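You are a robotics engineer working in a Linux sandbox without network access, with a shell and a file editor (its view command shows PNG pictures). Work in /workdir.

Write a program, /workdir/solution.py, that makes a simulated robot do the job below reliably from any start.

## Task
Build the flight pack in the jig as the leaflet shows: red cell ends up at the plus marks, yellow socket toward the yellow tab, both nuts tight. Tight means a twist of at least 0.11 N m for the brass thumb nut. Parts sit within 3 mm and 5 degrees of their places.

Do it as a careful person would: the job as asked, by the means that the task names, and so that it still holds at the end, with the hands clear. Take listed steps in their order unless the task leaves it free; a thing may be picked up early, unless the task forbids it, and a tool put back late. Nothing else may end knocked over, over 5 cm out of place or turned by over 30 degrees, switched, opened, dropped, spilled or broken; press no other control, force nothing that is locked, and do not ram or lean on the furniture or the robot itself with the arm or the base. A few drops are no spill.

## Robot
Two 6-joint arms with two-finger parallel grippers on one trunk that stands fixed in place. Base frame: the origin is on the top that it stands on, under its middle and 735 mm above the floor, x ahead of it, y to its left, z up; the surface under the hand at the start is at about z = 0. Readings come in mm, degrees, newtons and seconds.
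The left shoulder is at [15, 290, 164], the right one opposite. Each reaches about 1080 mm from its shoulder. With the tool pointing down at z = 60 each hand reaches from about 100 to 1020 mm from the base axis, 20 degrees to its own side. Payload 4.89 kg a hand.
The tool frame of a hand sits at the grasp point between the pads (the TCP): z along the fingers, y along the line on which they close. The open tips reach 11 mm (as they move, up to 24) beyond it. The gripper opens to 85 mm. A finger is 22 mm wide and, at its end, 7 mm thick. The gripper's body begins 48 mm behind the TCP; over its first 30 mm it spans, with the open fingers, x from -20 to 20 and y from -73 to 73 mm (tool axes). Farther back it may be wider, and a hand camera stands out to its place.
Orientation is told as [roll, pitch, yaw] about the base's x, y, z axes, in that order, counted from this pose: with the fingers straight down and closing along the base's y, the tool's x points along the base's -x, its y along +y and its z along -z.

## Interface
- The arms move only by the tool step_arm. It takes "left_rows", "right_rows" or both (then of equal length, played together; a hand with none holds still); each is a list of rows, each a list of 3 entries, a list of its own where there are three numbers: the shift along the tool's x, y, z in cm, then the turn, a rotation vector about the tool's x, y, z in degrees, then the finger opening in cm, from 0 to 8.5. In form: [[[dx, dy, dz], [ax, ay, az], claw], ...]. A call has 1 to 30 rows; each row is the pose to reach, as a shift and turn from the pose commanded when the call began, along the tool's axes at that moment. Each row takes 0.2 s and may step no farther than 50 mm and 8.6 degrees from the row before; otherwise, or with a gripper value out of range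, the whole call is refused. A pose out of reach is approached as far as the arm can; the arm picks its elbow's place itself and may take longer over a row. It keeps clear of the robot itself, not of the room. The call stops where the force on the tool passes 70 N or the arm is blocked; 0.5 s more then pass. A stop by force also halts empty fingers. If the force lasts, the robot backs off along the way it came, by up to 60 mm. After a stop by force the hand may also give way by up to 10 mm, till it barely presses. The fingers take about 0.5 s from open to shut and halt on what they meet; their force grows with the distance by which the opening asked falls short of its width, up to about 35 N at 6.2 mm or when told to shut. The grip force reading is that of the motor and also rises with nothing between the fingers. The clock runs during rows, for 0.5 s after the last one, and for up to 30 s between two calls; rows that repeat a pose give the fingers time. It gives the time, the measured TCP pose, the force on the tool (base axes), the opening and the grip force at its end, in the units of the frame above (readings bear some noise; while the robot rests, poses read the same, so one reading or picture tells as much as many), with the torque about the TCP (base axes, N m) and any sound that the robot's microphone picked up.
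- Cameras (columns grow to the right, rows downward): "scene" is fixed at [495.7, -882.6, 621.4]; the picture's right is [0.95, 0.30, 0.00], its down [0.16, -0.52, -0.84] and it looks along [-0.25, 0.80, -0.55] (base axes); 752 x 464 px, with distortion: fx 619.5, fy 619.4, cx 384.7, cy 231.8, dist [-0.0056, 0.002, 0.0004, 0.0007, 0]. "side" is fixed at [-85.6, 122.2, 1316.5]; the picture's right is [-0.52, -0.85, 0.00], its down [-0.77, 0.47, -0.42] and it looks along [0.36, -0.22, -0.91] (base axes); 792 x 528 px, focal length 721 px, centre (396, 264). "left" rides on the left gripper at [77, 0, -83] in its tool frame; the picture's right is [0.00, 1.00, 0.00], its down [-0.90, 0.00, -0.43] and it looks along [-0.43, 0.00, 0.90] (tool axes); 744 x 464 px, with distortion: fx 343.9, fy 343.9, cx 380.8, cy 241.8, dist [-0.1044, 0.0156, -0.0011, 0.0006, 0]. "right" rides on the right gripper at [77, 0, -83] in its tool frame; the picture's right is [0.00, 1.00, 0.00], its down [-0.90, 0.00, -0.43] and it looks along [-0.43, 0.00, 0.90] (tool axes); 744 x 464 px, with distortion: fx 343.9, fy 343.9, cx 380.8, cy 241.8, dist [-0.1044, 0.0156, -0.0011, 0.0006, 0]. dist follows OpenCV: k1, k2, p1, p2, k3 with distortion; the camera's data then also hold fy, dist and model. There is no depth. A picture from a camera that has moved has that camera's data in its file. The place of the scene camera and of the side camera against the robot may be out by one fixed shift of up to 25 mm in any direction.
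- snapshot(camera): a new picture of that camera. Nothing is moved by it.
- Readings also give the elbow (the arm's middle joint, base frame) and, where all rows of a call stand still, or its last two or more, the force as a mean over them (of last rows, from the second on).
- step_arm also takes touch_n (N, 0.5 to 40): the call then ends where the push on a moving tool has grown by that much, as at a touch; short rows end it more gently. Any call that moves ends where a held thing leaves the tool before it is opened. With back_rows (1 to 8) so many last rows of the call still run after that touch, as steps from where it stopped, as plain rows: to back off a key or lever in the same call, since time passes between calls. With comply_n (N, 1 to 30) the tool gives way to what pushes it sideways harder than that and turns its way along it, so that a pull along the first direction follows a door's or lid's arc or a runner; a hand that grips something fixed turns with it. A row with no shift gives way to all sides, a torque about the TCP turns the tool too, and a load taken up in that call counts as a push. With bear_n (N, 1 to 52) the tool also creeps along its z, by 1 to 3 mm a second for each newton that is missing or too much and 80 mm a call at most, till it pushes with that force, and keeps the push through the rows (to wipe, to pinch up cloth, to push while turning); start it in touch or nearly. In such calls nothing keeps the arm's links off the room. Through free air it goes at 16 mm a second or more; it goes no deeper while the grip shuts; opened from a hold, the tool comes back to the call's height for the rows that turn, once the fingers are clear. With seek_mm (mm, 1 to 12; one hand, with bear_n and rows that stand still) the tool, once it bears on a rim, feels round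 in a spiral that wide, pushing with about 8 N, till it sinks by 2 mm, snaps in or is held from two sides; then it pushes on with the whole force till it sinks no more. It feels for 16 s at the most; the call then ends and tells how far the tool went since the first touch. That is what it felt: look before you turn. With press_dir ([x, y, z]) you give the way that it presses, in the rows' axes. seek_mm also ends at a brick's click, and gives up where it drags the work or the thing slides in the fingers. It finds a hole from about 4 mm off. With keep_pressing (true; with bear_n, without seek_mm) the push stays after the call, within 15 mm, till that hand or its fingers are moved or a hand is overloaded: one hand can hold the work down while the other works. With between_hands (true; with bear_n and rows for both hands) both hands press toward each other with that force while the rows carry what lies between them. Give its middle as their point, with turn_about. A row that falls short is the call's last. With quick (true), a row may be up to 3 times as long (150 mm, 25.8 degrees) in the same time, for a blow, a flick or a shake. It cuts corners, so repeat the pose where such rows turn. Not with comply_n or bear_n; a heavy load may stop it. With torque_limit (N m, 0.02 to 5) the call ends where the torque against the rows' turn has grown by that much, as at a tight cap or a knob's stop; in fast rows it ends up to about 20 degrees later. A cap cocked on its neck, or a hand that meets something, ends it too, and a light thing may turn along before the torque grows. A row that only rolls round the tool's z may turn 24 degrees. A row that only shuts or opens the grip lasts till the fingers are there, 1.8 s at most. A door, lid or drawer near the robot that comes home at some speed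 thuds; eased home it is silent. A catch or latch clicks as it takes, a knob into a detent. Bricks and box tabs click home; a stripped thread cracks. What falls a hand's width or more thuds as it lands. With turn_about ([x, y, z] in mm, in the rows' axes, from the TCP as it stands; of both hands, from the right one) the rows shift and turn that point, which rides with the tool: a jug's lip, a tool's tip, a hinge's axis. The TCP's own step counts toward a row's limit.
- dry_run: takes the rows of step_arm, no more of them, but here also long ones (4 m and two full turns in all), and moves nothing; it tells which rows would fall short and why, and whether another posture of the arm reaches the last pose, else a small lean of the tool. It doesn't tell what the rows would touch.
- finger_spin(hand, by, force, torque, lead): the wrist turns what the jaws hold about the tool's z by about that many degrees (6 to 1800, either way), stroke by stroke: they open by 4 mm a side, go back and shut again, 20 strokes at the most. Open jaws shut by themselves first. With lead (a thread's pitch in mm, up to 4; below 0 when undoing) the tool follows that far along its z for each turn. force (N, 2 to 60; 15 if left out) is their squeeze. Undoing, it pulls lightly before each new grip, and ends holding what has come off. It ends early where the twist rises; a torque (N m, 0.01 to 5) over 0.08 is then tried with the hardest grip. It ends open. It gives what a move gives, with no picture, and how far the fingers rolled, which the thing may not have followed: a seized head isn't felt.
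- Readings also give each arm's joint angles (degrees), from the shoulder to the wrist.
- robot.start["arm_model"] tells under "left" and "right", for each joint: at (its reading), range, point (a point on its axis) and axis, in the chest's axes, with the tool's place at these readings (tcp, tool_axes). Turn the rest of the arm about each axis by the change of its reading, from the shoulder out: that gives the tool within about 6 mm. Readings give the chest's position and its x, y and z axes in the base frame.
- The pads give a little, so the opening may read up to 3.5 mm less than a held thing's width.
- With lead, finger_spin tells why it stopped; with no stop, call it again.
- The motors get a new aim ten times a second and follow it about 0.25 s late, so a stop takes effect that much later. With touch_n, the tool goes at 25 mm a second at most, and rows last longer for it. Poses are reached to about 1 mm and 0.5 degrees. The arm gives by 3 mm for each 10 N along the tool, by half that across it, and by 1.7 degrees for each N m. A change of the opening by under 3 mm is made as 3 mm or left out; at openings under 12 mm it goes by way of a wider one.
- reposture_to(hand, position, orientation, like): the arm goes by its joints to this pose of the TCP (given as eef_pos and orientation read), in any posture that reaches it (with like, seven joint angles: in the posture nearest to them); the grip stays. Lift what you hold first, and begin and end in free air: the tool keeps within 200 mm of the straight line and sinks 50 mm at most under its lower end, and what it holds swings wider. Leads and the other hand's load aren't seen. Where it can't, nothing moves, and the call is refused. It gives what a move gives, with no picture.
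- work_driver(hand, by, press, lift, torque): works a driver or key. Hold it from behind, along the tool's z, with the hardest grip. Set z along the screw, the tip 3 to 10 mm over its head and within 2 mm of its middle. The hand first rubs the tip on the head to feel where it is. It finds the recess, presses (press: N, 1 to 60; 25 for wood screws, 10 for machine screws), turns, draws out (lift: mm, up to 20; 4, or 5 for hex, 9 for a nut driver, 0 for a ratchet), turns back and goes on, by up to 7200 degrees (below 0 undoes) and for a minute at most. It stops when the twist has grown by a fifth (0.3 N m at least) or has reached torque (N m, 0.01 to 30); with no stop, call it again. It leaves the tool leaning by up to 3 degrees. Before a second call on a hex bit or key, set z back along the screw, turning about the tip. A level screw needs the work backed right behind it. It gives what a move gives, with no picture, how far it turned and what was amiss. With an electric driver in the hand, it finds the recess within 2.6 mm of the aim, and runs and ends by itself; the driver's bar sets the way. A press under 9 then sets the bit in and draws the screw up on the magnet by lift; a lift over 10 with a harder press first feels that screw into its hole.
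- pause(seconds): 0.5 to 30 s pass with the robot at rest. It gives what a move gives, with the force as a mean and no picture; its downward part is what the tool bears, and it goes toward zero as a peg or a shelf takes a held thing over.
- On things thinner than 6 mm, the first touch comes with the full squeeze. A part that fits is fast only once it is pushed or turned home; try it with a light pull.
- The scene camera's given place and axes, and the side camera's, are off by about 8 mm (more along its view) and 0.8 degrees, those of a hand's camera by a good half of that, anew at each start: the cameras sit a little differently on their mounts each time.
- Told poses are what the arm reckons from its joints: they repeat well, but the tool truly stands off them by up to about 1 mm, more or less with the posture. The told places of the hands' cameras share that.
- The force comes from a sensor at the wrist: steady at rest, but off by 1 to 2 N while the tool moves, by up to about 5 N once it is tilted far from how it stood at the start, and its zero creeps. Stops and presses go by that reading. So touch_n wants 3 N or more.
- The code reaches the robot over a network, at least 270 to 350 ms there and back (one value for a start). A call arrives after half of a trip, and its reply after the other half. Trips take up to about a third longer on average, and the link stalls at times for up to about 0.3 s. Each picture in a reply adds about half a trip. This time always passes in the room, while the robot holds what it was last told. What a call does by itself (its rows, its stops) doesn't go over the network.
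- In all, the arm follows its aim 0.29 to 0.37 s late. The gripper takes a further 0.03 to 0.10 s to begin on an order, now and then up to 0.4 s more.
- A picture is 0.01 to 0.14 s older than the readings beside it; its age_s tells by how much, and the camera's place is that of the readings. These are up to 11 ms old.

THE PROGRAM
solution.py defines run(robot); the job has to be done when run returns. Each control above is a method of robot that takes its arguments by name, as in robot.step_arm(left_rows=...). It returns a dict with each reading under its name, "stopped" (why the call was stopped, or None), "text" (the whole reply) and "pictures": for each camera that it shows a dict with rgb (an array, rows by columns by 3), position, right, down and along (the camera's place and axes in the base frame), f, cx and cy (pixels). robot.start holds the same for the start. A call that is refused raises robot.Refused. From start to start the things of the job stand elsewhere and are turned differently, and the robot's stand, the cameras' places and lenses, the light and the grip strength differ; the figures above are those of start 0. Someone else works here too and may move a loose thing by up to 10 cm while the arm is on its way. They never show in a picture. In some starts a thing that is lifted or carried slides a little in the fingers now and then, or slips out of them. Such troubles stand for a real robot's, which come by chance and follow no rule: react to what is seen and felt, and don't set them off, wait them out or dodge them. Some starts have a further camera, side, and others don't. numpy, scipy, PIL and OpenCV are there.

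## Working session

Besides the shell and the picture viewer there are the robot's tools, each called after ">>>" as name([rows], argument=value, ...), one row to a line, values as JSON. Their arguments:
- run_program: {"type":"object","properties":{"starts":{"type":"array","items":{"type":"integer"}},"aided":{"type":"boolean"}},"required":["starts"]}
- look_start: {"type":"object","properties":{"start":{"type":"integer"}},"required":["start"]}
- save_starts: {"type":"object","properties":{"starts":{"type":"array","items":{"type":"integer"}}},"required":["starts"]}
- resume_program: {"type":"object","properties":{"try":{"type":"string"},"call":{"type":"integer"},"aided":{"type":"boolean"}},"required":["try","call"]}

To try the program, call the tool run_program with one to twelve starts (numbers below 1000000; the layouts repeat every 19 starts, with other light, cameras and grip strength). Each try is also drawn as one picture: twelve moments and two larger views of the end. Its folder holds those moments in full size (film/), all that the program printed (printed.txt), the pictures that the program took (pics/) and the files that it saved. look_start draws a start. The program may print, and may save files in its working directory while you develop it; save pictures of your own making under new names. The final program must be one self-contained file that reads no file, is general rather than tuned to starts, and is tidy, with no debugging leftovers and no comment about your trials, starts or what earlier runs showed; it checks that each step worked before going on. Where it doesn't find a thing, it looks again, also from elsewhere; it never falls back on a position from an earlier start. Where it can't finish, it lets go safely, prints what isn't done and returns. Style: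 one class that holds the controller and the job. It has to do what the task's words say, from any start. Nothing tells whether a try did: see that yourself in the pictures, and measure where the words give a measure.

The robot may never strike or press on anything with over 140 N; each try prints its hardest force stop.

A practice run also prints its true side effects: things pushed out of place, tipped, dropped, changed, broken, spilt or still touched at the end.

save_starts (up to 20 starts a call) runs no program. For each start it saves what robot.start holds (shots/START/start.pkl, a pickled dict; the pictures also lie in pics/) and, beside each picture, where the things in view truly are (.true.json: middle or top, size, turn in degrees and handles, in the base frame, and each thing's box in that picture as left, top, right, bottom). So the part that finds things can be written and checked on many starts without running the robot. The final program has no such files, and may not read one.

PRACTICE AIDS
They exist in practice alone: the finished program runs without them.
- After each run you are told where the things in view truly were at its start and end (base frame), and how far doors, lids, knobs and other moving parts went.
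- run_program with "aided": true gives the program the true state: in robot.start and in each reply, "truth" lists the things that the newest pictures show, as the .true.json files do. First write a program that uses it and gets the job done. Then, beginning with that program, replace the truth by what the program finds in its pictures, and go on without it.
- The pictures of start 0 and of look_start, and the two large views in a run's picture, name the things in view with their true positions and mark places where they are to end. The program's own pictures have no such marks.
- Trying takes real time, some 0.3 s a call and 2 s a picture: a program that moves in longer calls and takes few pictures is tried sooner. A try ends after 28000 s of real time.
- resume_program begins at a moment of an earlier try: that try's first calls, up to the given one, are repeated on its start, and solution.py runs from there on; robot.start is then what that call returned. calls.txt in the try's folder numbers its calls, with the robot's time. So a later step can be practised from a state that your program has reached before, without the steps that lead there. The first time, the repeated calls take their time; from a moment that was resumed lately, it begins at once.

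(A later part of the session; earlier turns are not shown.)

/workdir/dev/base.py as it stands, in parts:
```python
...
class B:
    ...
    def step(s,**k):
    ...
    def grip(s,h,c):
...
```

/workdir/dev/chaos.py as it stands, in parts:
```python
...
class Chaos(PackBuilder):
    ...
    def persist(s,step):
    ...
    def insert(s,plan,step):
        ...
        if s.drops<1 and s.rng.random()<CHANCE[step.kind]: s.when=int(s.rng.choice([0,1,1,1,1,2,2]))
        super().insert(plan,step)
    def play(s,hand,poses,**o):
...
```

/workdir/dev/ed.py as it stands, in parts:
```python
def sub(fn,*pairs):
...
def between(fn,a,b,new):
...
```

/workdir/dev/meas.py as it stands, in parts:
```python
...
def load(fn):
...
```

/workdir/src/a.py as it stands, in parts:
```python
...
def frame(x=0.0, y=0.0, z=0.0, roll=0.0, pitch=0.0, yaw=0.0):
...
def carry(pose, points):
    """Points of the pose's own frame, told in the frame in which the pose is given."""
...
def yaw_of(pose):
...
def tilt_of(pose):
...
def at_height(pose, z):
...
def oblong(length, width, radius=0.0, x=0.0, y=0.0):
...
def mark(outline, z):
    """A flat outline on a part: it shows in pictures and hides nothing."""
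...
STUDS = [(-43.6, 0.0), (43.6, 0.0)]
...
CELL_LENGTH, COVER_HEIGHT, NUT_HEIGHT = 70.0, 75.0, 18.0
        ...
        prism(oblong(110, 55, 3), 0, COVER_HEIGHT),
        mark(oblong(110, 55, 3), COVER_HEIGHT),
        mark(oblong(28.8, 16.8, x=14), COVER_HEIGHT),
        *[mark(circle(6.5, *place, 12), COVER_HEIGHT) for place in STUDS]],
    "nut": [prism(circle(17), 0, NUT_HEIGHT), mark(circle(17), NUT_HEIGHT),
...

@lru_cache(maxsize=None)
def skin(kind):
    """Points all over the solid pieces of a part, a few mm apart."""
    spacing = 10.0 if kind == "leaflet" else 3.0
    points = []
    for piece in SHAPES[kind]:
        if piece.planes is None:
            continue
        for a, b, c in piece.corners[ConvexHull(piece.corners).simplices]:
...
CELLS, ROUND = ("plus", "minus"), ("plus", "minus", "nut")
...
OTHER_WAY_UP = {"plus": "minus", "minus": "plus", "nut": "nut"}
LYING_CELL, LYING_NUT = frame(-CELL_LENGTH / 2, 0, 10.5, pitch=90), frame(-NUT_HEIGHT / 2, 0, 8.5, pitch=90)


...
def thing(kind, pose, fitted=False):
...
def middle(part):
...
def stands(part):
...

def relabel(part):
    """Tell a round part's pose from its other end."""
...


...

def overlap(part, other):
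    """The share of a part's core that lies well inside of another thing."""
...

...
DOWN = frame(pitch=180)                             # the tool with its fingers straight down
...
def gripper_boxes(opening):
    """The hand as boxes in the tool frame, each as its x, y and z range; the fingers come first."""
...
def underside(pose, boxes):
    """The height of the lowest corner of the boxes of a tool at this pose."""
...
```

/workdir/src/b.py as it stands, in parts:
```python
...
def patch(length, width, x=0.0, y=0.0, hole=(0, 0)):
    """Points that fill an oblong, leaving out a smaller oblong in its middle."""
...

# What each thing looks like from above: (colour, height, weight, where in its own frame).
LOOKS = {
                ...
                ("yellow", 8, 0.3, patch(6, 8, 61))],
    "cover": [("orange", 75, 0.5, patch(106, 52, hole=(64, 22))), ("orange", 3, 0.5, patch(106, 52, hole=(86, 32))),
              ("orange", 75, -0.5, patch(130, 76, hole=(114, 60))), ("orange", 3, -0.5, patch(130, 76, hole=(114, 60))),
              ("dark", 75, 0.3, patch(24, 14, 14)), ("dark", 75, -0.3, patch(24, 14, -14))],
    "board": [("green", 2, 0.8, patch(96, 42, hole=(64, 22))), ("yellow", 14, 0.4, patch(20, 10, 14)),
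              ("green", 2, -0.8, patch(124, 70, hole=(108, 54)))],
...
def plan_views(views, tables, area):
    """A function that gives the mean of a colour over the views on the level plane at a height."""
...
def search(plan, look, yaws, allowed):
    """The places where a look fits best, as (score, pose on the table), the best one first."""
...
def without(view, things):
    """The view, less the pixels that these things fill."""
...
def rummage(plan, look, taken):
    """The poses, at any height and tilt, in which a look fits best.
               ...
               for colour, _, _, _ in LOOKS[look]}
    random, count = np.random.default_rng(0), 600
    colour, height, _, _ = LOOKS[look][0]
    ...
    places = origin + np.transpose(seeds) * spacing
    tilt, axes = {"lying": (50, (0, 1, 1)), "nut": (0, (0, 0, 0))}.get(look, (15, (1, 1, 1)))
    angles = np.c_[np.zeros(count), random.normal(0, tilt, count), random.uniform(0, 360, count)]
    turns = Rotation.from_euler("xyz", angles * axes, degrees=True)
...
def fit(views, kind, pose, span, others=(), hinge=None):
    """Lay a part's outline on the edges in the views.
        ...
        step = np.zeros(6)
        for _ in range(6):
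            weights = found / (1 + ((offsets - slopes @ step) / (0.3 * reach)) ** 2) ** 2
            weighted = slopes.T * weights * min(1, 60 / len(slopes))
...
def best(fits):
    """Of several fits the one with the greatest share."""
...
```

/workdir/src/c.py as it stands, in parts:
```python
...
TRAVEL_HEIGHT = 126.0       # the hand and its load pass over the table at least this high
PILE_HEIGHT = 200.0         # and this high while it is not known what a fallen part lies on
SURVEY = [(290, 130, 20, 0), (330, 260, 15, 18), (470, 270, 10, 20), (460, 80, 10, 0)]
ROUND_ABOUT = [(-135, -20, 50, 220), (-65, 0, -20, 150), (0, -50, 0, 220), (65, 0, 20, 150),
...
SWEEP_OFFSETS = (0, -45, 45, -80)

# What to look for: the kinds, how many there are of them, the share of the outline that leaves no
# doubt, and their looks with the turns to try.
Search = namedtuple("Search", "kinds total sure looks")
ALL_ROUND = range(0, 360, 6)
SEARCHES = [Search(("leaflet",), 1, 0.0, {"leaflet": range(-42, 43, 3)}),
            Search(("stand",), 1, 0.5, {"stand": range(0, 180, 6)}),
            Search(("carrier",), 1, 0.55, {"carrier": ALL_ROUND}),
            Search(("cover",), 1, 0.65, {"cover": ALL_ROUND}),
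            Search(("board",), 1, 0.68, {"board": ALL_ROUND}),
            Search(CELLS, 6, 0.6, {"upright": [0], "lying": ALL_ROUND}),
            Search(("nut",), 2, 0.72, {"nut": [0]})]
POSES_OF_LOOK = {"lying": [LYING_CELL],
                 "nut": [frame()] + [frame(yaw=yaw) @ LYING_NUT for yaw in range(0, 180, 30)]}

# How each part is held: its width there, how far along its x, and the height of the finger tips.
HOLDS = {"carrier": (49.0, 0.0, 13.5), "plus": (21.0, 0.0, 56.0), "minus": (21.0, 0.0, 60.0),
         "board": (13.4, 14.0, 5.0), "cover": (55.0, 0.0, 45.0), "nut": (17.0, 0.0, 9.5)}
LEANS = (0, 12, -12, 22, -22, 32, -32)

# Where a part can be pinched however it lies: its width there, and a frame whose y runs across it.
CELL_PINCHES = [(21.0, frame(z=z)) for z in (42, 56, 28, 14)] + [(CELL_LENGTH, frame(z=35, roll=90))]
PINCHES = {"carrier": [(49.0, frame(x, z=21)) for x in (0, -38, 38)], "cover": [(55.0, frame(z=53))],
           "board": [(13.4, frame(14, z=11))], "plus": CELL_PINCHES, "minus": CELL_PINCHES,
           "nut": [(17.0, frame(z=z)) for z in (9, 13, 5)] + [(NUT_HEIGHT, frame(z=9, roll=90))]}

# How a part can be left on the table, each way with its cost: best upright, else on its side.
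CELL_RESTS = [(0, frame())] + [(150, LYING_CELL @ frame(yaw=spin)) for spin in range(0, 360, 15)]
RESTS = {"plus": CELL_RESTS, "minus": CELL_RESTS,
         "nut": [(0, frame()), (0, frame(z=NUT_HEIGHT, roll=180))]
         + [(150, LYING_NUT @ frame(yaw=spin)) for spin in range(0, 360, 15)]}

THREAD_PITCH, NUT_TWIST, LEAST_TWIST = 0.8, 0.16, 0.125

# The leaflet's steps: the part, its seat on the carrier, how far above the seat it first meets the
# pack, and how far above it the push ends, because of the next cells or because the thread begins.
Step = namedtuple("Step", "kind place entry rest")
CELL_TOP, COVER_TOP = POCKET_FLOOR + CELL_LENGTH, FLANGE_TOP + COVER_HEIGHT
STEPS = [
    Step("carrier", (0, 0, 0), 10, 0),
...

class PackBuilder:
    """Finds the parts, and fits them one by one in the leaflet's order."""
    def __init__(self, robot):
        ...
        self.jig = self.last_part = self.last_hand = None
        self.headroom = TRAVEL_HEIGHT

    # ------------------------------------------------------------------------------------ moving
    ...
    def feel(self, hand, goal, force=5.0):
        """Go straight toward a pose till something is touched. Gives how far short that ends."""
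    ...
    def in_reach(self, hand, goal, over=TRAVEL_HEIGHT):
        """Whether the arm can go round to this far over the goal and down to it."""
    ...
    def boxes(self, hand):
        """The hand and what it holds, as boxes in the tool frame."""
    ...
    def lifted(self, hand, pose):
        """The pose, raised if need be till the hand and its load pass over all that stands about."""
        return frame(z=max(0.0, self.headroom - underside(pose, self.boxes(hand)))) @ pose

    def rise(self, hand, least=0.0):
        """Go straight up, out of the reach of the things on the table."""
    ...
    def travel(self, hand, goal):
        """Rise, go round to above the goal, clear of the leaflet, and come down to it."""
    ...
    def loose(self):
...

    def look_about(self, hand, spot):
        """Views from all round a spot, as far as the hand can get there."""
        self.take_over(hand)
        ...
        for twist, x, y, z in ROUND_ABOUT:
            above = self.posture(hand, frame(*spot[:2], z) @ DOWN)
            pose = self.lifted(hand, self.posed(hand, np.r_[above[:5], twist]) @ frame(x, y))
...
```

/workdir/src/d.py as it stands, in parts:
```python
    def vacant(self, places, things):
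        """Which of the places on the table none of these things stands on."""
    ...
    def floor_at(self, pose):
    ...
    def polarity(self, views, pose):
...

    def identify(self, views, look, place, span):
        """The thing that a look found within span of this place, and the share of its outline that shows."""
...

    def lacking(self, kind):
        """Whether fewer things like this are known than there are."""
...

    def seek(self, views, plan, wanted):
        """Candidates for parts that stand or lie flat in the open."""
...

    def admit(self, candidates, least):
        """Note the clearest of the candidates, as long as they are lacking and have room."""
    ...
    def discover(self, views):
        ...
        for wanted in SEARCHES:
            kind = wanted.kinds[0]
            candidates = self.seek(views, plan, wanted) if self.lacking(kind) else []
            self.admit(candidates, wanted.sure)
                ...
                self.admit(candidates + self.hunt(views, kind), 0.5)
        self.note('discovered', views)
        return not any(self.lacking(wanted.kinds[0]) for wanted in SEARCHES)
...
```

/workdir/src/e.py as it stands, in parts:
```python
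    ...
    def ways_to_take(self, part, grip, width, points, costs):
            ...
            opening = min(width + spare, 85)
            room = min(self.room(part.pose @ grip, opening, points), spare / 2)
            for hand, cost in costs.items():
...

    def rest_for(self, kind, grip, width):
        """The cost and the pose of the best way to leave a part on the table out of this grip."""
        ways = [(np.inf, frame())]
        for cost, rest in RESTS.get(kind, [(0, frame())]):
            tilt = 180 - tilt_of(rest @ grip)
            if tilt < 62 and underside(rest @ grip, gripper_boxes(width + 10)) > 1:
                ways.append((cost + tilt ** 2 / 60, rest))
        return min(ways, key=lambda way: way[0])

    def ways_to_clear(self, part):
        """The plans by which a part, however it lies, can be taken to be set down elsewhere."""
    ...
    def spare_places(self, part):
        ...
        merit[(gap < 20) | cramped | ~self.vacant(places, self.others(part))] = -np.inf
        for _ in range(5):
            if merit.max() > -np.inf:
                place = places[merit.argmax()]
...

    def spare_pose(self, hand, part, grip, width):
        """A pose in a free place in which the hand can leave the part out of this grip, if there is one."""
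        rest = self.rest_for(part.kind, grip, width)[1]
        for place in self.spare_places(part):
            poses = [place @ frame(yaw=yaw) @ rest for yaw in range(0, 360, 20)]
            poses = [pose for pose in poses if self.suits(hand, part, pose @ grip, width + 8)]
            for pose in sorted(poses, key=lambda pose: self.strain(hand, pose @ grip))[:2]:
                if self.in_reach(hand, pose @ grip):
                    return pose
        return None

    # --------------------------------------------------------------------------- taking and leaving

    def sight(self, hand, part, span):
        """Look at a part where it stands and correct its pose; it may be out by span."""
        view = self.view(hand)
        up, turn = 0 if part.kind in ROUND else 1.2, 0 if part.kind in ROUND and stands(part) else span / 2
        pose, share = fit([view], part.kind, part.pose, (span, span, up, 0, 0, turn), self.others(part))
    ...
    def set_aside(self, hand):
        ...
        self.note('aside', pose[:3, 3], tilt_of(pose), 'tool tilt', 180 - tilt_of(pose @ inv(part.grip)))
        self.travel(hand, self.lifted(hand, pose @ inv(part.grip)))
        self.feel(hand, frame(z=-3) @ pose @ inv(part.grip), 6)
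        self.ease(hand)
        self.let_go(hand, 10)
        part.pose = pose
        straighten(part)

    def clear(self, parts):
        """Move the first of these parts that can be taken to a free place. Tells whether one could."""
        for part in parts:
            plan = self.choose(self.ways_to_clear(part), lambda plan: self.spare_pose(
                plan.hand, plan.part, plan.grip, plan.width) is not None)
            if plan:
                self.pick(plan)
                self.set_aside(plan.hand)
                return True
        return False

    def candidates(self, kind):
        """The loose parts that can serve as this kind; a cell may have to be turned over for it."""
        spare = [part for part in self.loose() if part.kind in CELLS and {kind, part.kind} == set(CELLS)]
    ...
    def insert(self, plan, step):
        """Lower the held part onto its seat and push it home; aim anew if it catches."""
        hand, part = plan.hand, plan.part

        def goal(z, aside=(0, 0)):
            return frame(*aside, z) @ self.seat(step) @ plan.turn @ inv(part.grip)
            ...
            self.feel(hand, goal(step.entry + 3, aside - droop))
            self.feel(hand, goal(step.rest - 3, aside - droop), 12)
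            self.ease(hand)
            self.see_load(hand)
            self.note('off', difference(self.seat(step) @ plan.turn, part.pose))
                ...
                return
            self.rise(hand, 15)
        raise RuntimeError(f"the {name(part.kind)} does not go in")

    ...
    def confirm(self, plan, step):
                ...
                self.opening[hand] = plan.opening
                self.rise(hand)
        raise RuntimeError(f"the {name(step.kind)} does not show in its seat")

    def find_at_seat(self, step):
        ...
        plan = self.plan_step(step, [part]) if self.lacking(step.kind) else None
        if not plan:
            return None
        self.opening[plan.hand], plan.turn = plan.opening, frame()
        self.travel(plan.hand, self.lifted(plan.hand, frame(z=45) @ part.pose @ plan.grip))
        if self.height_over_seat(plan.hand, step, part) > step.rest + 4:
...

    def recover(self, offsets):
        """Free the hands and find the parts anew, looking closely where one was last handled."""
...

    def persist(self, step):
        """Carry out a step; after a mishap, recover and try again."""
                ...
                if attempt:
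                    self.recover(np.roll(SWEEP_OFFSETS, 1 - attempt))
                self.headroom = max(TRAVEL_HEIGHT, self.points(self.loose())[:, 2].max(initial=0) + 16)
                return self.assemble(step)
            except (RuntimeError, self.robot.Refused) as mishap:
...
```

```bash
cd /workdir && python3 - <<'EOF'
exec(open('dev/ed.py').read())
sub('a.py','''        mark(oblong(110, 55, 3), COVER_HEIGHT),
''','''        mark(oblong(110, 55, 3), COVER_HEIGHT),
        mark(oblong(105, 50), 0),
''')
sub('a.py','''LYING_CELL, LYING_NUT = frame(-CELL_LENGTH / 2, 0, 10.5, pitch=90), frame(-NUT_HEIGHT / 2, 0, 8.5, pitch=90)
''','')
between('a.py','def relabel(part):','def overlap(','''def resting(kind, roll=0, pitch=0, yaw=0):
    """The pose of a part that is turned like this and rests on the table at the origin."""
    turn = frame(0, 0, 0, roll, pitch, yaw)
    points = carry(turn, skin(kind))
    return frame(*-points.mean(axis=0)[:2], -points[:, 2].min()) @ turn


def relabel(part):
    """Tell a round part's pose from its other end. Gives the change, in the part's frame."""
    change = frame(z=NUT_HEIGHT if part.kind == "nut" else CELL_LENGTH, roll=180)
    part.kind, part.pose = OTHER_WAY_UP[part.kind], part.pose @ change
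    return change


def straighten(part):
    """Tell a round part's pose from its lower end, with y level, and upright if it nearly is."""
    if tilt_of(part.pose) > 90:
        relabel(part)
    (x, y, _), half = part.pose[:3, 2], (NUT_HEIGHT if part.kind == "nut" else CELL_LENGTH) / 2
    part.pose = frame(*carry(part.pose, (0, 0, half)), pitch=0 if stands(part) else tilt_of(part.pose),
                      yaw=np.degrees(np.arctan2(y, x))) @ frame(z=-half)


''')
sub('b.py','''# What each thing looks like from above''','''def block(colour, length, width, height):
    """The look of a plain box."""
    inner, outer = patch(length - 4, width - 4), patch(length + 20, width + 20, hole=(length + 4, width + 4))
    return [(colour, z, weight, points) for weight, points in ((0.5, inner), (-0.5, outer)) for z in (height, 3)]


# What each thing looks like from above''')
sub('b.py','''    "cover": [("orange", 75, 0.5, patch(106, 52, hole=(64, 22))), ("orange", 3, 0.5, patch(106, 52, hole=(86, 32))),
              ("orange", 75, -0.5, patch(130, 76, hole=(114, 60))), ("orange", 3, -0.5, patch(130, 76, hole=(114, 60))),
              ("dark", 75, 0.3, patch(24, 14, 14)), ("dark", 75, -0.3, patch(24, 14, -14))],
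''','''    "carrier on its side": block("dark", 110, 30, 52),
    "cover": block("orange", 110, 55, 75) + [("orange", 75, -0.3, patch(24, 14, 14)),
                                             ("orange", 75, 0.3, patch(24, 14, -14))],
    "cover on its side": block("orange", 110, 75, 55),
    "cover on its end": block("orange", 75, 55, 110),
''')
sub('b.py','''    tilt, axes = {"lying": (50, (0, 1, 1)), "nut": (0, (0, 0, 0))}.get(look, (15, (1, 1, 1)))
''','''    tilt = 50 if look == "lying" else 15
    axes = {"upright": (1, 1, 0), "lying": (0, 1, 1), "nut": (0, 0, 0)}.get(look, (1, 1, 1))
''','random, count = np.random.default_rng(0), 600','random, count = np.random.default_rng(0), 1200')
between('c.py','# What to look for:','# How each part is held','''# What to look for: the kinds, how many there are of them, the share of the outline that leaves no
# doubt, and their looks, each with the turns (roll, pitch, yaw) of the part that give this look.
Search = namedtuple("Search", "kinds total sure looks")
UPRIGHT = [(0, 0, 0)]
SEARCHES = [
    Search(("leaflet",), 1, 0.0, {"leaflet": UPRIGHT}),
    Search(("stand",), 1, 0.5, {"stand": UPRIGHT}),
    Search(("carrier",), 1, 0.55, {"carrier": UPRIGHT,
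                                   "carrier on its side": list(product((100, -100), [0], (0, 180)))}),
    Search(("cover",), 1, 0.65, {"cover": list(product((0, 180), [0], (0, 180))),
                                 "cover on its side": list(product((90, -90), [0], (0, 180))),
                                 "cover on its end": list(product([0], (90, -90), (0, 180)))}),
    Search(("board",), 1, 0.68, {"board": UPRIGHT + [(180, 0, 0), (180, 0, 180)]}),
    Search(CELLS, 6, 0.6, {"upright": UPRIGHT, "lying": [(0, 90, 0)]}),
    Search(("nut",), 2, 0.72, {"nut": UPRIGHT + [(0, 90, yaw) for yaw in range(0, 180, 30)]})]
YAWS = {"leaflet": range(-42, 43, 3), "upright": [0], "nut": [0]}

''')
between('c.py','# Where a part can be pinched','THREAD_PITCH, NUT','''# Where a part can be pinched however it lies: its width there, and a frame whose y runs across it.
CELL_PINCHES = [(21.0, frame(z=z)) for z in (42, 56, 28, 14)] + [(CELL_LENGTH, frame(z=35, roll=90))]
PINCHES = {
    "carrier": [(49.0, frame(x, z=21)) for x in (0, -38, 38)]
    + [(5.0, frame(*place, 52, yaw=90)) for place in STUDS],
    "plus": CELL_PINCHES, "minus": CELL_PINCHES,
    "board": [(13.4, frame(14, z=11)), (46.0, frame(z=1))],
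    "cover": [(55.0, frame(x, z=z)) for x in (0, -32, 32) for z in (53, 22)]
    + [(COVER_HEIGHT, frame(x, y, COVER_HEIGHT / 2, roll=90)) for x in (-32, 32) for y in (-18, 18)],
    "nut": [(17.0, frame(z=z)) for z in (9, 13, 5)] + [(NUT_HEIGHT, frame(z=9, roll=90))]}

# How a part can be left on the table if not upright: the turns, by how far they are from that.
# A board that is left leaning comes down on its right side.
LYING = [(1, (0, 90, 0))]
RESTS = {"carrier": [(1, (100, 0, 0)), (1, (-100, 0, 0))], "plus": LYING, "minus": LYING,
         "board": [(1, (0, 60, 0)), (1, (0, -60, 0))], "nut": LYING + [(2, (180, 0, 0))],
         "cover": [(1, (0, 90, 0)), (1, (0, -90, 0)), (2, (90, 0, 0)), (2, (-90, 0, 0)), (2, (180, 0, 0))]}

''')
between('d.py','    def identify(','    def lacking(','''    def identify(self, views, wanted, look, place, span):
        """The thing that a look found within span of this place, and the share of its outline that shows."""
        if look == "leaflet":
            return thing(look, fit(views, look, place, (8, 15, 0, 0, 0, 5), self.things)[0]), 1.0
        kind, fits = self.polarity(views, place) if look == "upright" else wanted.kinds[0], []
        for turn in wanted.looks[look]:
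            found = thing(kind, place @ resting(kind, *turn))
            for scale in (1, 0.5, 0.25):
                found.pose, share = fit(views, kind, found.pose, np.multiply(span, scale), self.things,
                                        frame(*middle(found)))
            fits.append((found, share))
        found, share = best(fits)
        if kind in ROUND:
            straighten(found)
        if kind in CELLS and tilt_of(found.pose) < 45:
            found.kind = self.polarity(views, found.pose)
        self.note('identify', look, found.kind, middle(found), yaw_of(found.pose), tilt_of(found.pose), share, np.array([s for _, s in fits]))
        return found, share

''')
between('d.py','    def seek(','    def admit(','''    def seek(self, views, plan, wanted, look):
        """Candidates for parts that rest in the open."""
        under = "stand" if wanted.kinds == CELLS else None
        free = self.vacant(plan.places, [one for one in self.things if one.kind != under])
        places = search(plan, look, YAWS.get(look, range(0, 360, 6)), free)[:2 * wanted.total + 1]
        self.note('score', look, [round(float(score), 2) for score, _ in places])
        return [self.identify(views, wanted, look, at_height(place, self.floor_at(place)), (10, 10, 0, 0, 0, 12))
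                for _, place in places]

    def hunt(self, views, wanted, look):
        """Candidates for a part that has fallen on or against something, near where the last was handled."""
        green = [one for one in self.things if wanted.kinds == CELLS and one.kind in (*CELLS, "board")]
        plan = plan_views([without(view, green) for view in views], self.table,
                          [(at - 210, at + 210) for at in middle(self.last_part)[:2]])
        return [self.identify(views, wanted, look, place, (8, 8, 10, 12, 12, 10))
                for place in rummage(plan, look, self.points(self.things))[:4]]

''')
between('d.py','''            kind = wanted.kinds[0]
            candidates = self.seek''','''        self.note('discovered', views)''','''            kind, candidates = wanted.kinds[0], []
            for fallen, look in product((False, True) if kind in HOLDS else (False,), wanted.looks):
                if self.lacking(kind):
                    candidates += self.hunt(views, wanted, look) if fallen else self.seek(views, plan, wanted, look)
                    self.admit(candidates, wanted.sure)
            self.admit(candidates, 0.5)
''')
# headroom from the loose things
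sub('c.py','''PILE_HEIGHT = 200.0         # and this high while it is not known what a fallen part lies on
''','','''        self.headroom = TRAVEL_HEIGHT
''','','''        return frame(z=max(0.0, self.headroom - underside(pose, self.boxes(hand)))) @ pose''',
'''        piled = self.points([one for one in self.others(None) if not one.fitted])[:, 2].max(initial=0)
        return frame(z=max(0.0, max(TRAVEL_HEIGHT, piled + 16) - underside(pose, self.boxes(hand)))) @ pose''',
'''    def look_about(self, hand, spot):
        """Views from all round a spot, as far as the hand can get there."""''','''    def look_about(self, hand, spot, lowest=0):
        """Views from all round a spot, as far as the hand can get there."""''',
'frame(*spot[:2], z) @ DOWN)','frame(*spot[:2], max(z, lowest)) @ DOWN)')
between('e.py','    def recover(self, offsets):','    def persist(self','''    def recover(self, attempt=1):
        """Free the hands and find the parts anew, looking closely where one was last handled."""
        self.free_hands()
        offsets = np.roll(SWEEP_OFFSETS, 1 - attempt)
        views = self.look_about(self.last_hand, middle(self.last_part), LOOKOUT_HEIGHT)
        self.take_stock(views + self.look_round(offsets[0]), offsets[1:3])

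''')
sub('e.py','''                    self.recover(np.roll(SWEEP_OFFSETS, 1 - attempt))
                self.headroom = max(TRAVEL_HEIGHT, self.points(self.loose())[:, 2].max(initial=0) + 16)
''','''                    self.recover(attempt)
''','''            self.rise(hand)
            self.opening[hand] = 85.0
''','''            self.rise(hand, max(0, LOOKOUT_HEIGHT - self.aim[hand][2, 3]))
            self.opening[hand] = 85.0
''')
sub('c.py','SURVEY = [','''LOOKOUT_HEIGHT = 225.0      # an empty hand stays this high while a fallen part may lie on the pack
SURVEY = [''')
# rests
between('e.py','    def rest_for(','    def ways_to_clear(','''    def rest_for(self, kind, grip, width):
        """The cost and the pose of the best way to leave a part on the table out of this grip."""
        ways = [(np.inf, frame())]
        for rank, rest in rests(kind):
            tilt = 180 - tilt_of(rest @ grip)
            if tilt < 62 and underside(rest @ grip, gripper_boxes(width + 10)) > 1:
                ways.append((150 * rank + tilt ** 2 / 60, rest))
        return min(ways, key=lambda way: way[0])

''')
sub('c.py','''class PackBuilder:''','''@lru_cache(maxsize=None)
def rests(kind):
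    """The poses in which a part can be left on the table, each with its rank."""
    return [(0, resting(kind))] + [(rank, resting(kind, *turn) @ frame(yaw=spin)) for rank, turn in RESTS[kind]
                                   for spin in range(0, 360, 30 if kind in ROUND else 360)]


class PackBuilder:''')
sub('e.py','room = min(self.room(part.pose @ grip, opening, points), spare / 2)','room = min(self.room(part.pose @ grip, opening, points), (opening - width) / 2)')
between('e.py','    def spare_pose(','    # --------------------------------------------------------------------------- taking','''    def spare_pose(self, hand, part, grip, width):
        """A pose in a free place in which the hand can leave the part out of this grip, if there is one.

        A part that is left lying is best stood up again if its top points away from the arm.
        """
        rest = self.rest_for(part.kind, grip, width)[1]
        for place in self.spare_places(part):
            away = (place[:2, 3] - self.base[hand]) / norm(place[:2, 3] - self.base[hand])
            poses = [place @ frame(yaw=yaw) @ rest for yaw in range(0, 360, 20)]
            poses = [pose for pose in poses if self.suits(hand, part, pose @ grip, width + 8)]
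            poses.sort(key=lambda pose: self.strain(hand, pose @ grip) - 40 * min(0.3, pose[:2, 2] @ away))
            for pose in poses[:3]:
                if self.in_reach(hand, pose @ grip):
                    return pose
        return None

''')
between('e.py','''        self.travel(hand, self.lifted(hand, pose @ inv(part.grip)))
        self.feel(hand, frame(z=-3)''','    def candidates(','''        self.travel(hand, self.lifted(hand, pose @ inv(part.grip)))
        self.load[hand], part.pose = None, pose
        self.feel(hand, frame(z=-2.5) @ pose @ inv(part.grip), 5)
        self.ease(hand)
        self.let_go(hand, 10)

    def clear(self, parts):
        """Move the first of these parts that can be taken to a free place. Tells whether one could."""
        for part in parts:
            plan = self.choose(self.ways_to_clear(part), lambda plan: self.spare_pose(
                plan.hand, plan.part, plan.grip, plan.width) is not None)
            if plan:
                self.pick(plan)
                self.set_aside(plan.hand)
                if part.kind not in ROUND and tilt_of(part.home) > 45:
                    self.recover()
                return True
        return False

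''')
sub('e.py','''        """Lower the held part onto its seat and push it home; aim anew if it catches."""''','''        """Lower the held part onto its seat and push it home; aim anew if it catches.

        A nut that meets no thread is upside down. It is set aside, and the answer is False.
        """''','''            self.feel(hand, goal(step.rest - 3, aside - droop), 12)
            self.ease(hand)
''','''            short = self.feel(hand, goal(step.rest - 3, aside - droop), 12)
            if part.kind == "nut" and short < 1.5:
                part.grip = part.grip @ relabel(part)
                self.set_aside(hand)
                return False
            self.ease(hand)
''','''                return
            self.rise(hand, 15)''','''                return True
            self.rise(hand, 15)''')
sub('e.py','''        if not plan:
            plan = self.fetch(step)
            self.insert(plan, step)
''','''        for _ in range(3):
            if plan is None:
                plan = self.fetch(step)
                plan = plan if self.insert(plan, step) else None
        if plan is None:
            raise RuntimeError("the nut finds no thread either way up")
''')
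sub('e.py','for _ in range(5):\n            parts = self.candidates','for _ in range(6):\n            parts = self.candidates')
EOF
sed -i 's/        super().insert(plan,step)/        return super().insert(plan,step)/' dev/chaos.py
sh dev/mk.sh chaos; (python3 dev/t6.py -v 022_4:4:380:-50 022_4:6:380:-280 022_2:9:380:50 > /tmp/o1 2>&1 & python3 dev/t6.py -v 022_0:2:320:-197 022_3:1:283:-162 020_13:1:330:0 > /tmp/o2 2>&1; wait; grep -v "upright\|nut nut\|board board" /tmp/o1 /tmp/o2 | cut -c9-)
```

```text
1561 solution.py
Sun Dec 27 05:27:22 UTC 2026
     cover cover [ 442.62 -269.98   37.34] 143.73 180.0 0.26 [0.16 0.14 0.26 0.26]
     cover cover [ 402.11 -274.46   37.34] 53.54 180.0 0.26 [0.25 0.26 0.26 0.26]
     cover cover [ 396.9  -236.39   37.34] 143.62 180.0 0.79 [0.43 0.42 0.79 0.79]
022_4:4:380:-50 8 True 31s cove:1/-0 nut:1 nut:0 | c26/180 c26/180 c79/180 n86 n91
     cover cover [ 408.11 -307.84   37.34] 90.09 180.0 0.32 [0.26 0.23 0.32 0.32]
     cover cover [ 380.9  -280.28   37.34] 0.25 180.0 0.86 [0.68 0.68 0.86 0.85]
     cover cover [ 353.88 -308.15   37.34] 90.31 180.0 0.34 [0.25 0.23 0.34 0.34]
022_4:6:380:-280 13 True 52s cove:1/-180 nut:0 nut:1 | c32/180 c86/180 c34/180 n91 n88
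     cover cover [403.2   42.48 113.65] -0.93 91.54 0.24 [0.17 0.18 0.24 0.22]
     cover cover [387.79  17.63  74.15] -166.54 95.46 0.34 [0.28 0.29 0.32 0.34]
     cover cover [360.14  31.31 110.52] -176.94 95.86 0.17 [0.16 0.16 0.17 0.14]
     cover cover [348.71  43.86  97.  ] 175.15 78.46 0.17 [0.17 0.14 0.14 0.14]
     cover on its side cover [369.42  49.67 122.83] -89.71 88.53 0.45 [0.38 0.37 0.36 0.45]
     cover on its side cover [375.18  66.45 121.13] 101.87 88.38 0.25 [0.25 0.19 0.21 0.2 ]
     cover on its side cover [370.56  61.53 141.65] -113.9 90.49 0.36 [0.34 0.32 0.32 0.36]
     cover on its side cover [371.49  37.74 137.44] -130.86 86.92 0.33 [0.33 0.24 0.25 0.22]
     cover on its end cover [377.69  28.77  90.69] -91.25 164.96 0.36 [0.3  0.36 0.35 0.29]
     cover on its end cover [376.01  25.07  90.17] 91.25 153.28 0.33 [0.33 0.27 0.31 0.33]
     cover on its end cover [390.15  31.3   80.72] 92.76 95.72 0.44 [0.43 0.42 0.41 0.44]
     cover on its end cover [360.78  10.7  119.45] 75.07 20.85 0.19 [0.17 0.19 0.19 0.18]
022_2:9:380:50 8 False 160s nut:1 nut:1 | c24/92 c34/95 c17/96 c17/78 c45/89 c25/88 c36/90 c33/87 c36/165 c33/153 c44/96 c19/21 n87 n84
     carrier carrier [ 323.68 -271.22   17.13] -178.9 0.0 0.23 [0.23]
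     carrier carrier [ 73.58 503.72  17.13] 103.66 0.0 0.12 [0.12]
     carrier carrier [ 85.51 408.48  17.13] 2.39 0.0 0.13 [0.13]
     carrier on its side carrier [ 320.31 -262.22   26.04] 176.83 100.0 0.45 [0.44 0.31 0.3  0.45]
     carrier on its side carrier [  62.8  -481.45   26.  ] -80.66 100.0 0.13 [0.07 0.13 0.13 0.08]
     carrier on its side carrier [  64.87 -506.34   26.04] -93.64 100.0 0.12 [0.11 0.12 0.11 0.12]
     carrier carrier [ 320.86 -263.7    28.97] 172.3 40.13 0.21 [0.21]
     carrier carrier [ 319.94 -265.19   34.  ] 175.64 8.04 0.3 [0.3]
     carrier carrier [ 319.46 -262.69   46.6 ] 179.82 20.66 0.23 [0.23]
     carrier carrier [ 322.56 -269.72   14.45] 170.97 26.22 0.21 [0.21]
     carrier on its side carrier [ 112.89 -349.95  164.36] 82.0 92.41 0.22 [0.17 0.11 0.19 0.22]
     carrier on its side carrier [ 121.25 -361.83  111.87] 79.23 91.86 0.17 [0.15 0.17 0.15 0.15]
     carrier on its side carrier [ 131.85 -358.56  160.07] 92.46 86.02 0.17 [0.14 0.14 0.14 0.17]
     carrier on its side carrier [ 132.17 -343.43  146.97] 72.13 87.63 0.17 [0.17 0.14 0.12 0.17]
     cover cover [ 469.09 -349.8    37.66] -48.18 0.0 0.31 [0.31 0.31 0.19 0.19]
     cover cover [ 429.16 -386.46   37.66] 132.55 0.0 0.38 [0.37 0.38 0.31 0.31]
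     cover cover [ 471.28 -310.64   37.66] 42.28 0.0 0.32 [0.32 0.31 0.26 0.27]
     cover on its side cover [ 438.31 -354.44   27.43] -137.38 90.0 0.46 [0.39 0.46 0.46 0.39]
     cover cover [ 444.33 -345.38   38.78] 114.94 123.46 0.22 [0.21 0.18 0.22 0.19]
     cover cover [ 438.94 -363.11   18.44] 64.13 116.55 0.31 [0.28 0.31 0.26 0.31]
     cover cover [ 452.8  -345.96   30.34] 124.4 95.21 0.23 [0.23 0.22 0.23 0.22]
     cover cover [ 442.79 -376.42   28.04] 143.44 97.39 0.21 [0.2  0.21 0.15 0.18]
     cover on its side cover [ 441.08 -354.03   59.71] -132.73 118.78 0.34 [0.31 0.34 0.33 0.25]
     cover on its side cover [ 441.07 -363.26   58.58] -114.04 122.89 0.33 [0.19 0.33 0.26 0.2 ]
     cover on its side cover [ 446.48 -356.81   34.15] -96.8 156.81 0.19 [0.19 0.13 0.15 0.19]
     cover on its side cover [ 436.14 -348.01   43.58] 50.78 51.72 0.42 [0.38 0.42 0.41 0.41]
     cover on its end cover [ 437.89 -355.8    54.97] -33.29 84.69 0.23 [0.23 0.23 0.21 0.22]
     cover on its end cover [ 435.95 -354.38   51.91] -18.39 107.01 0.28 [0.28 0.26 0.21 0.25]
     cover on its end cover [ 433.49 -349.47   38.14] 61.82 150.47 0.27 [0.27 0.27 0.26 0.26]
     cover on its end cover [ 430.66 -342.32   44.95] 27.27 108.76 0.42 [0.39 0.42 0.38 0.36]
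022_0:2:320:-197 10 False 282s boar:0/0 plus:1 plus:1 minu:1 minu:1 minu:1 plus:1 nut:1 nut:1 | c23 c12 c13 c45/100 c13/100 c12/100 c21/40 c30/8 c23/21 c21/26 c22/92 c17/92 c17/86 c17/88 c31 c38 c32 c46/90 c22/123 c31/117 c23/95 c21/97 c34/119 c33/123 c19/157 c42/52 c23/85 c28/107 c27/150 c42/109 b86 u92 u81 u94 u87 u82 u82 n73 n78 n35/90
     carrier carrier [ 155.63 -211.94   17.13] -64.26 0.0 0.24 [0.24]
     carrier carrier [105.94 405.99  17.13] 86.77 0.0 0.3 [0.3]
     carrier carrier [  92.7  -381.68   17.13] 178.25 0.0 0.22 [0.22]
     carrier on its side carrier [ 161.29 -209.57   26.  ] -64.34 100.0 0.65 [0.33 0.65 0.63 0.33]
     carrier on its side carrier [  65.84 -370.86   26.04] 82.81 100.0 0.25 [0.21 0.2  0.25 0.2 ]
     cover cover [ 357.64 -275.63   37.66] 21.46 0.0 0.69 [0.69 0.65 0.45 0.45]
     cover cover [ 342.68 -310.92   37.66] -67.89 0.0 0.35 [0.35 0.34 0.15 0.27]
     cover cover [ 393.12 -291.19   37.66] 111.36 0.0 0.35 [0.34 0.35 0.28 0.28]
     lying plus [563.05 138.17  10.8 ] 45.33 90.0 0.25 [0.25]
     lying plus [168.87 179.62  10.8 ] 102.29 90.0 0.26 [0.26]
     lying plus [ 381.64 -455.75   10.8 ] 125.43 90.0 0.17 [0.17]
022_3:1:283:-162 12 True 86s carr:1/-0 cove:1/-1 boar:1/-0 plus:1 plus:1 plus:1 minu:1 minu:1 minu:2 nut:1 nut:1 | c24 c30 c22 c65/100 c25/100 c69 c35 c35 b73 b31 u87 u58 u71 u72 u65 u69 u31 u24 l25/90 l26/90 l17/90 u71/4 u69/4 u67 u26/34 n74 n76 n0
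     carrier carrier [106.92 402.06  17.13] 86.11 0.0 0.19 [0.19]
     carrier carrier [ 100.91 -420.53   17.13] 66.24 0.0 0.21 [0.21]
     carrier on its side carrier [ 112.81 -439.74   26.  ] -131.5 100.0 0.17 [0.17 0.17 0.17 0.17]
     carrier on its side carrier [123.24 424.07  26.04] 127.25 100.0 0.23 [0.17 0.19 0.23 0.11]
     carrier carrier [353.44 -12.62  38.28] -95.34 0.3 0.7 [0.7]
     carrier carrier [355.78  -9.26  23.45] -94.6 11.3 0.34 [0.34]
     carrier carrier [353.09 -11.94  41.19] -95.63 4.71 0.51 [0.51]
     carrier carrier [355.75 -12.95  20.61] -104.29 38.75 0.28 [0.28]
     cover cover [ 421.42 -255.59   37.66] 84.1 0.0 0.29 [0.28 0.29 0.23 0.22]
     cover cover [ 451.47 -231.21   37.66] 173.27 0.0 0.82 [0.82 0.79 0.53 0.52]
     cover cover [ 505.67 -238.09   37.66] 172.5 0.0 0.31 [0.31 0.31 0.22 0.22]
020_13:1:330:0 8 True 71s carr:1/-0 cove:1/0 boar:1/0 plus:1 minu:1 minu:1 plus:0 minu:1 plus:1 nut:1 nut:0 | c19 c21 c17/100 c23/100 c70 c34/11 c51/5 c28/39 c29 c82 c31 b84 b55 u86 u72 u77 u82 u80 u82 n86 n88
```

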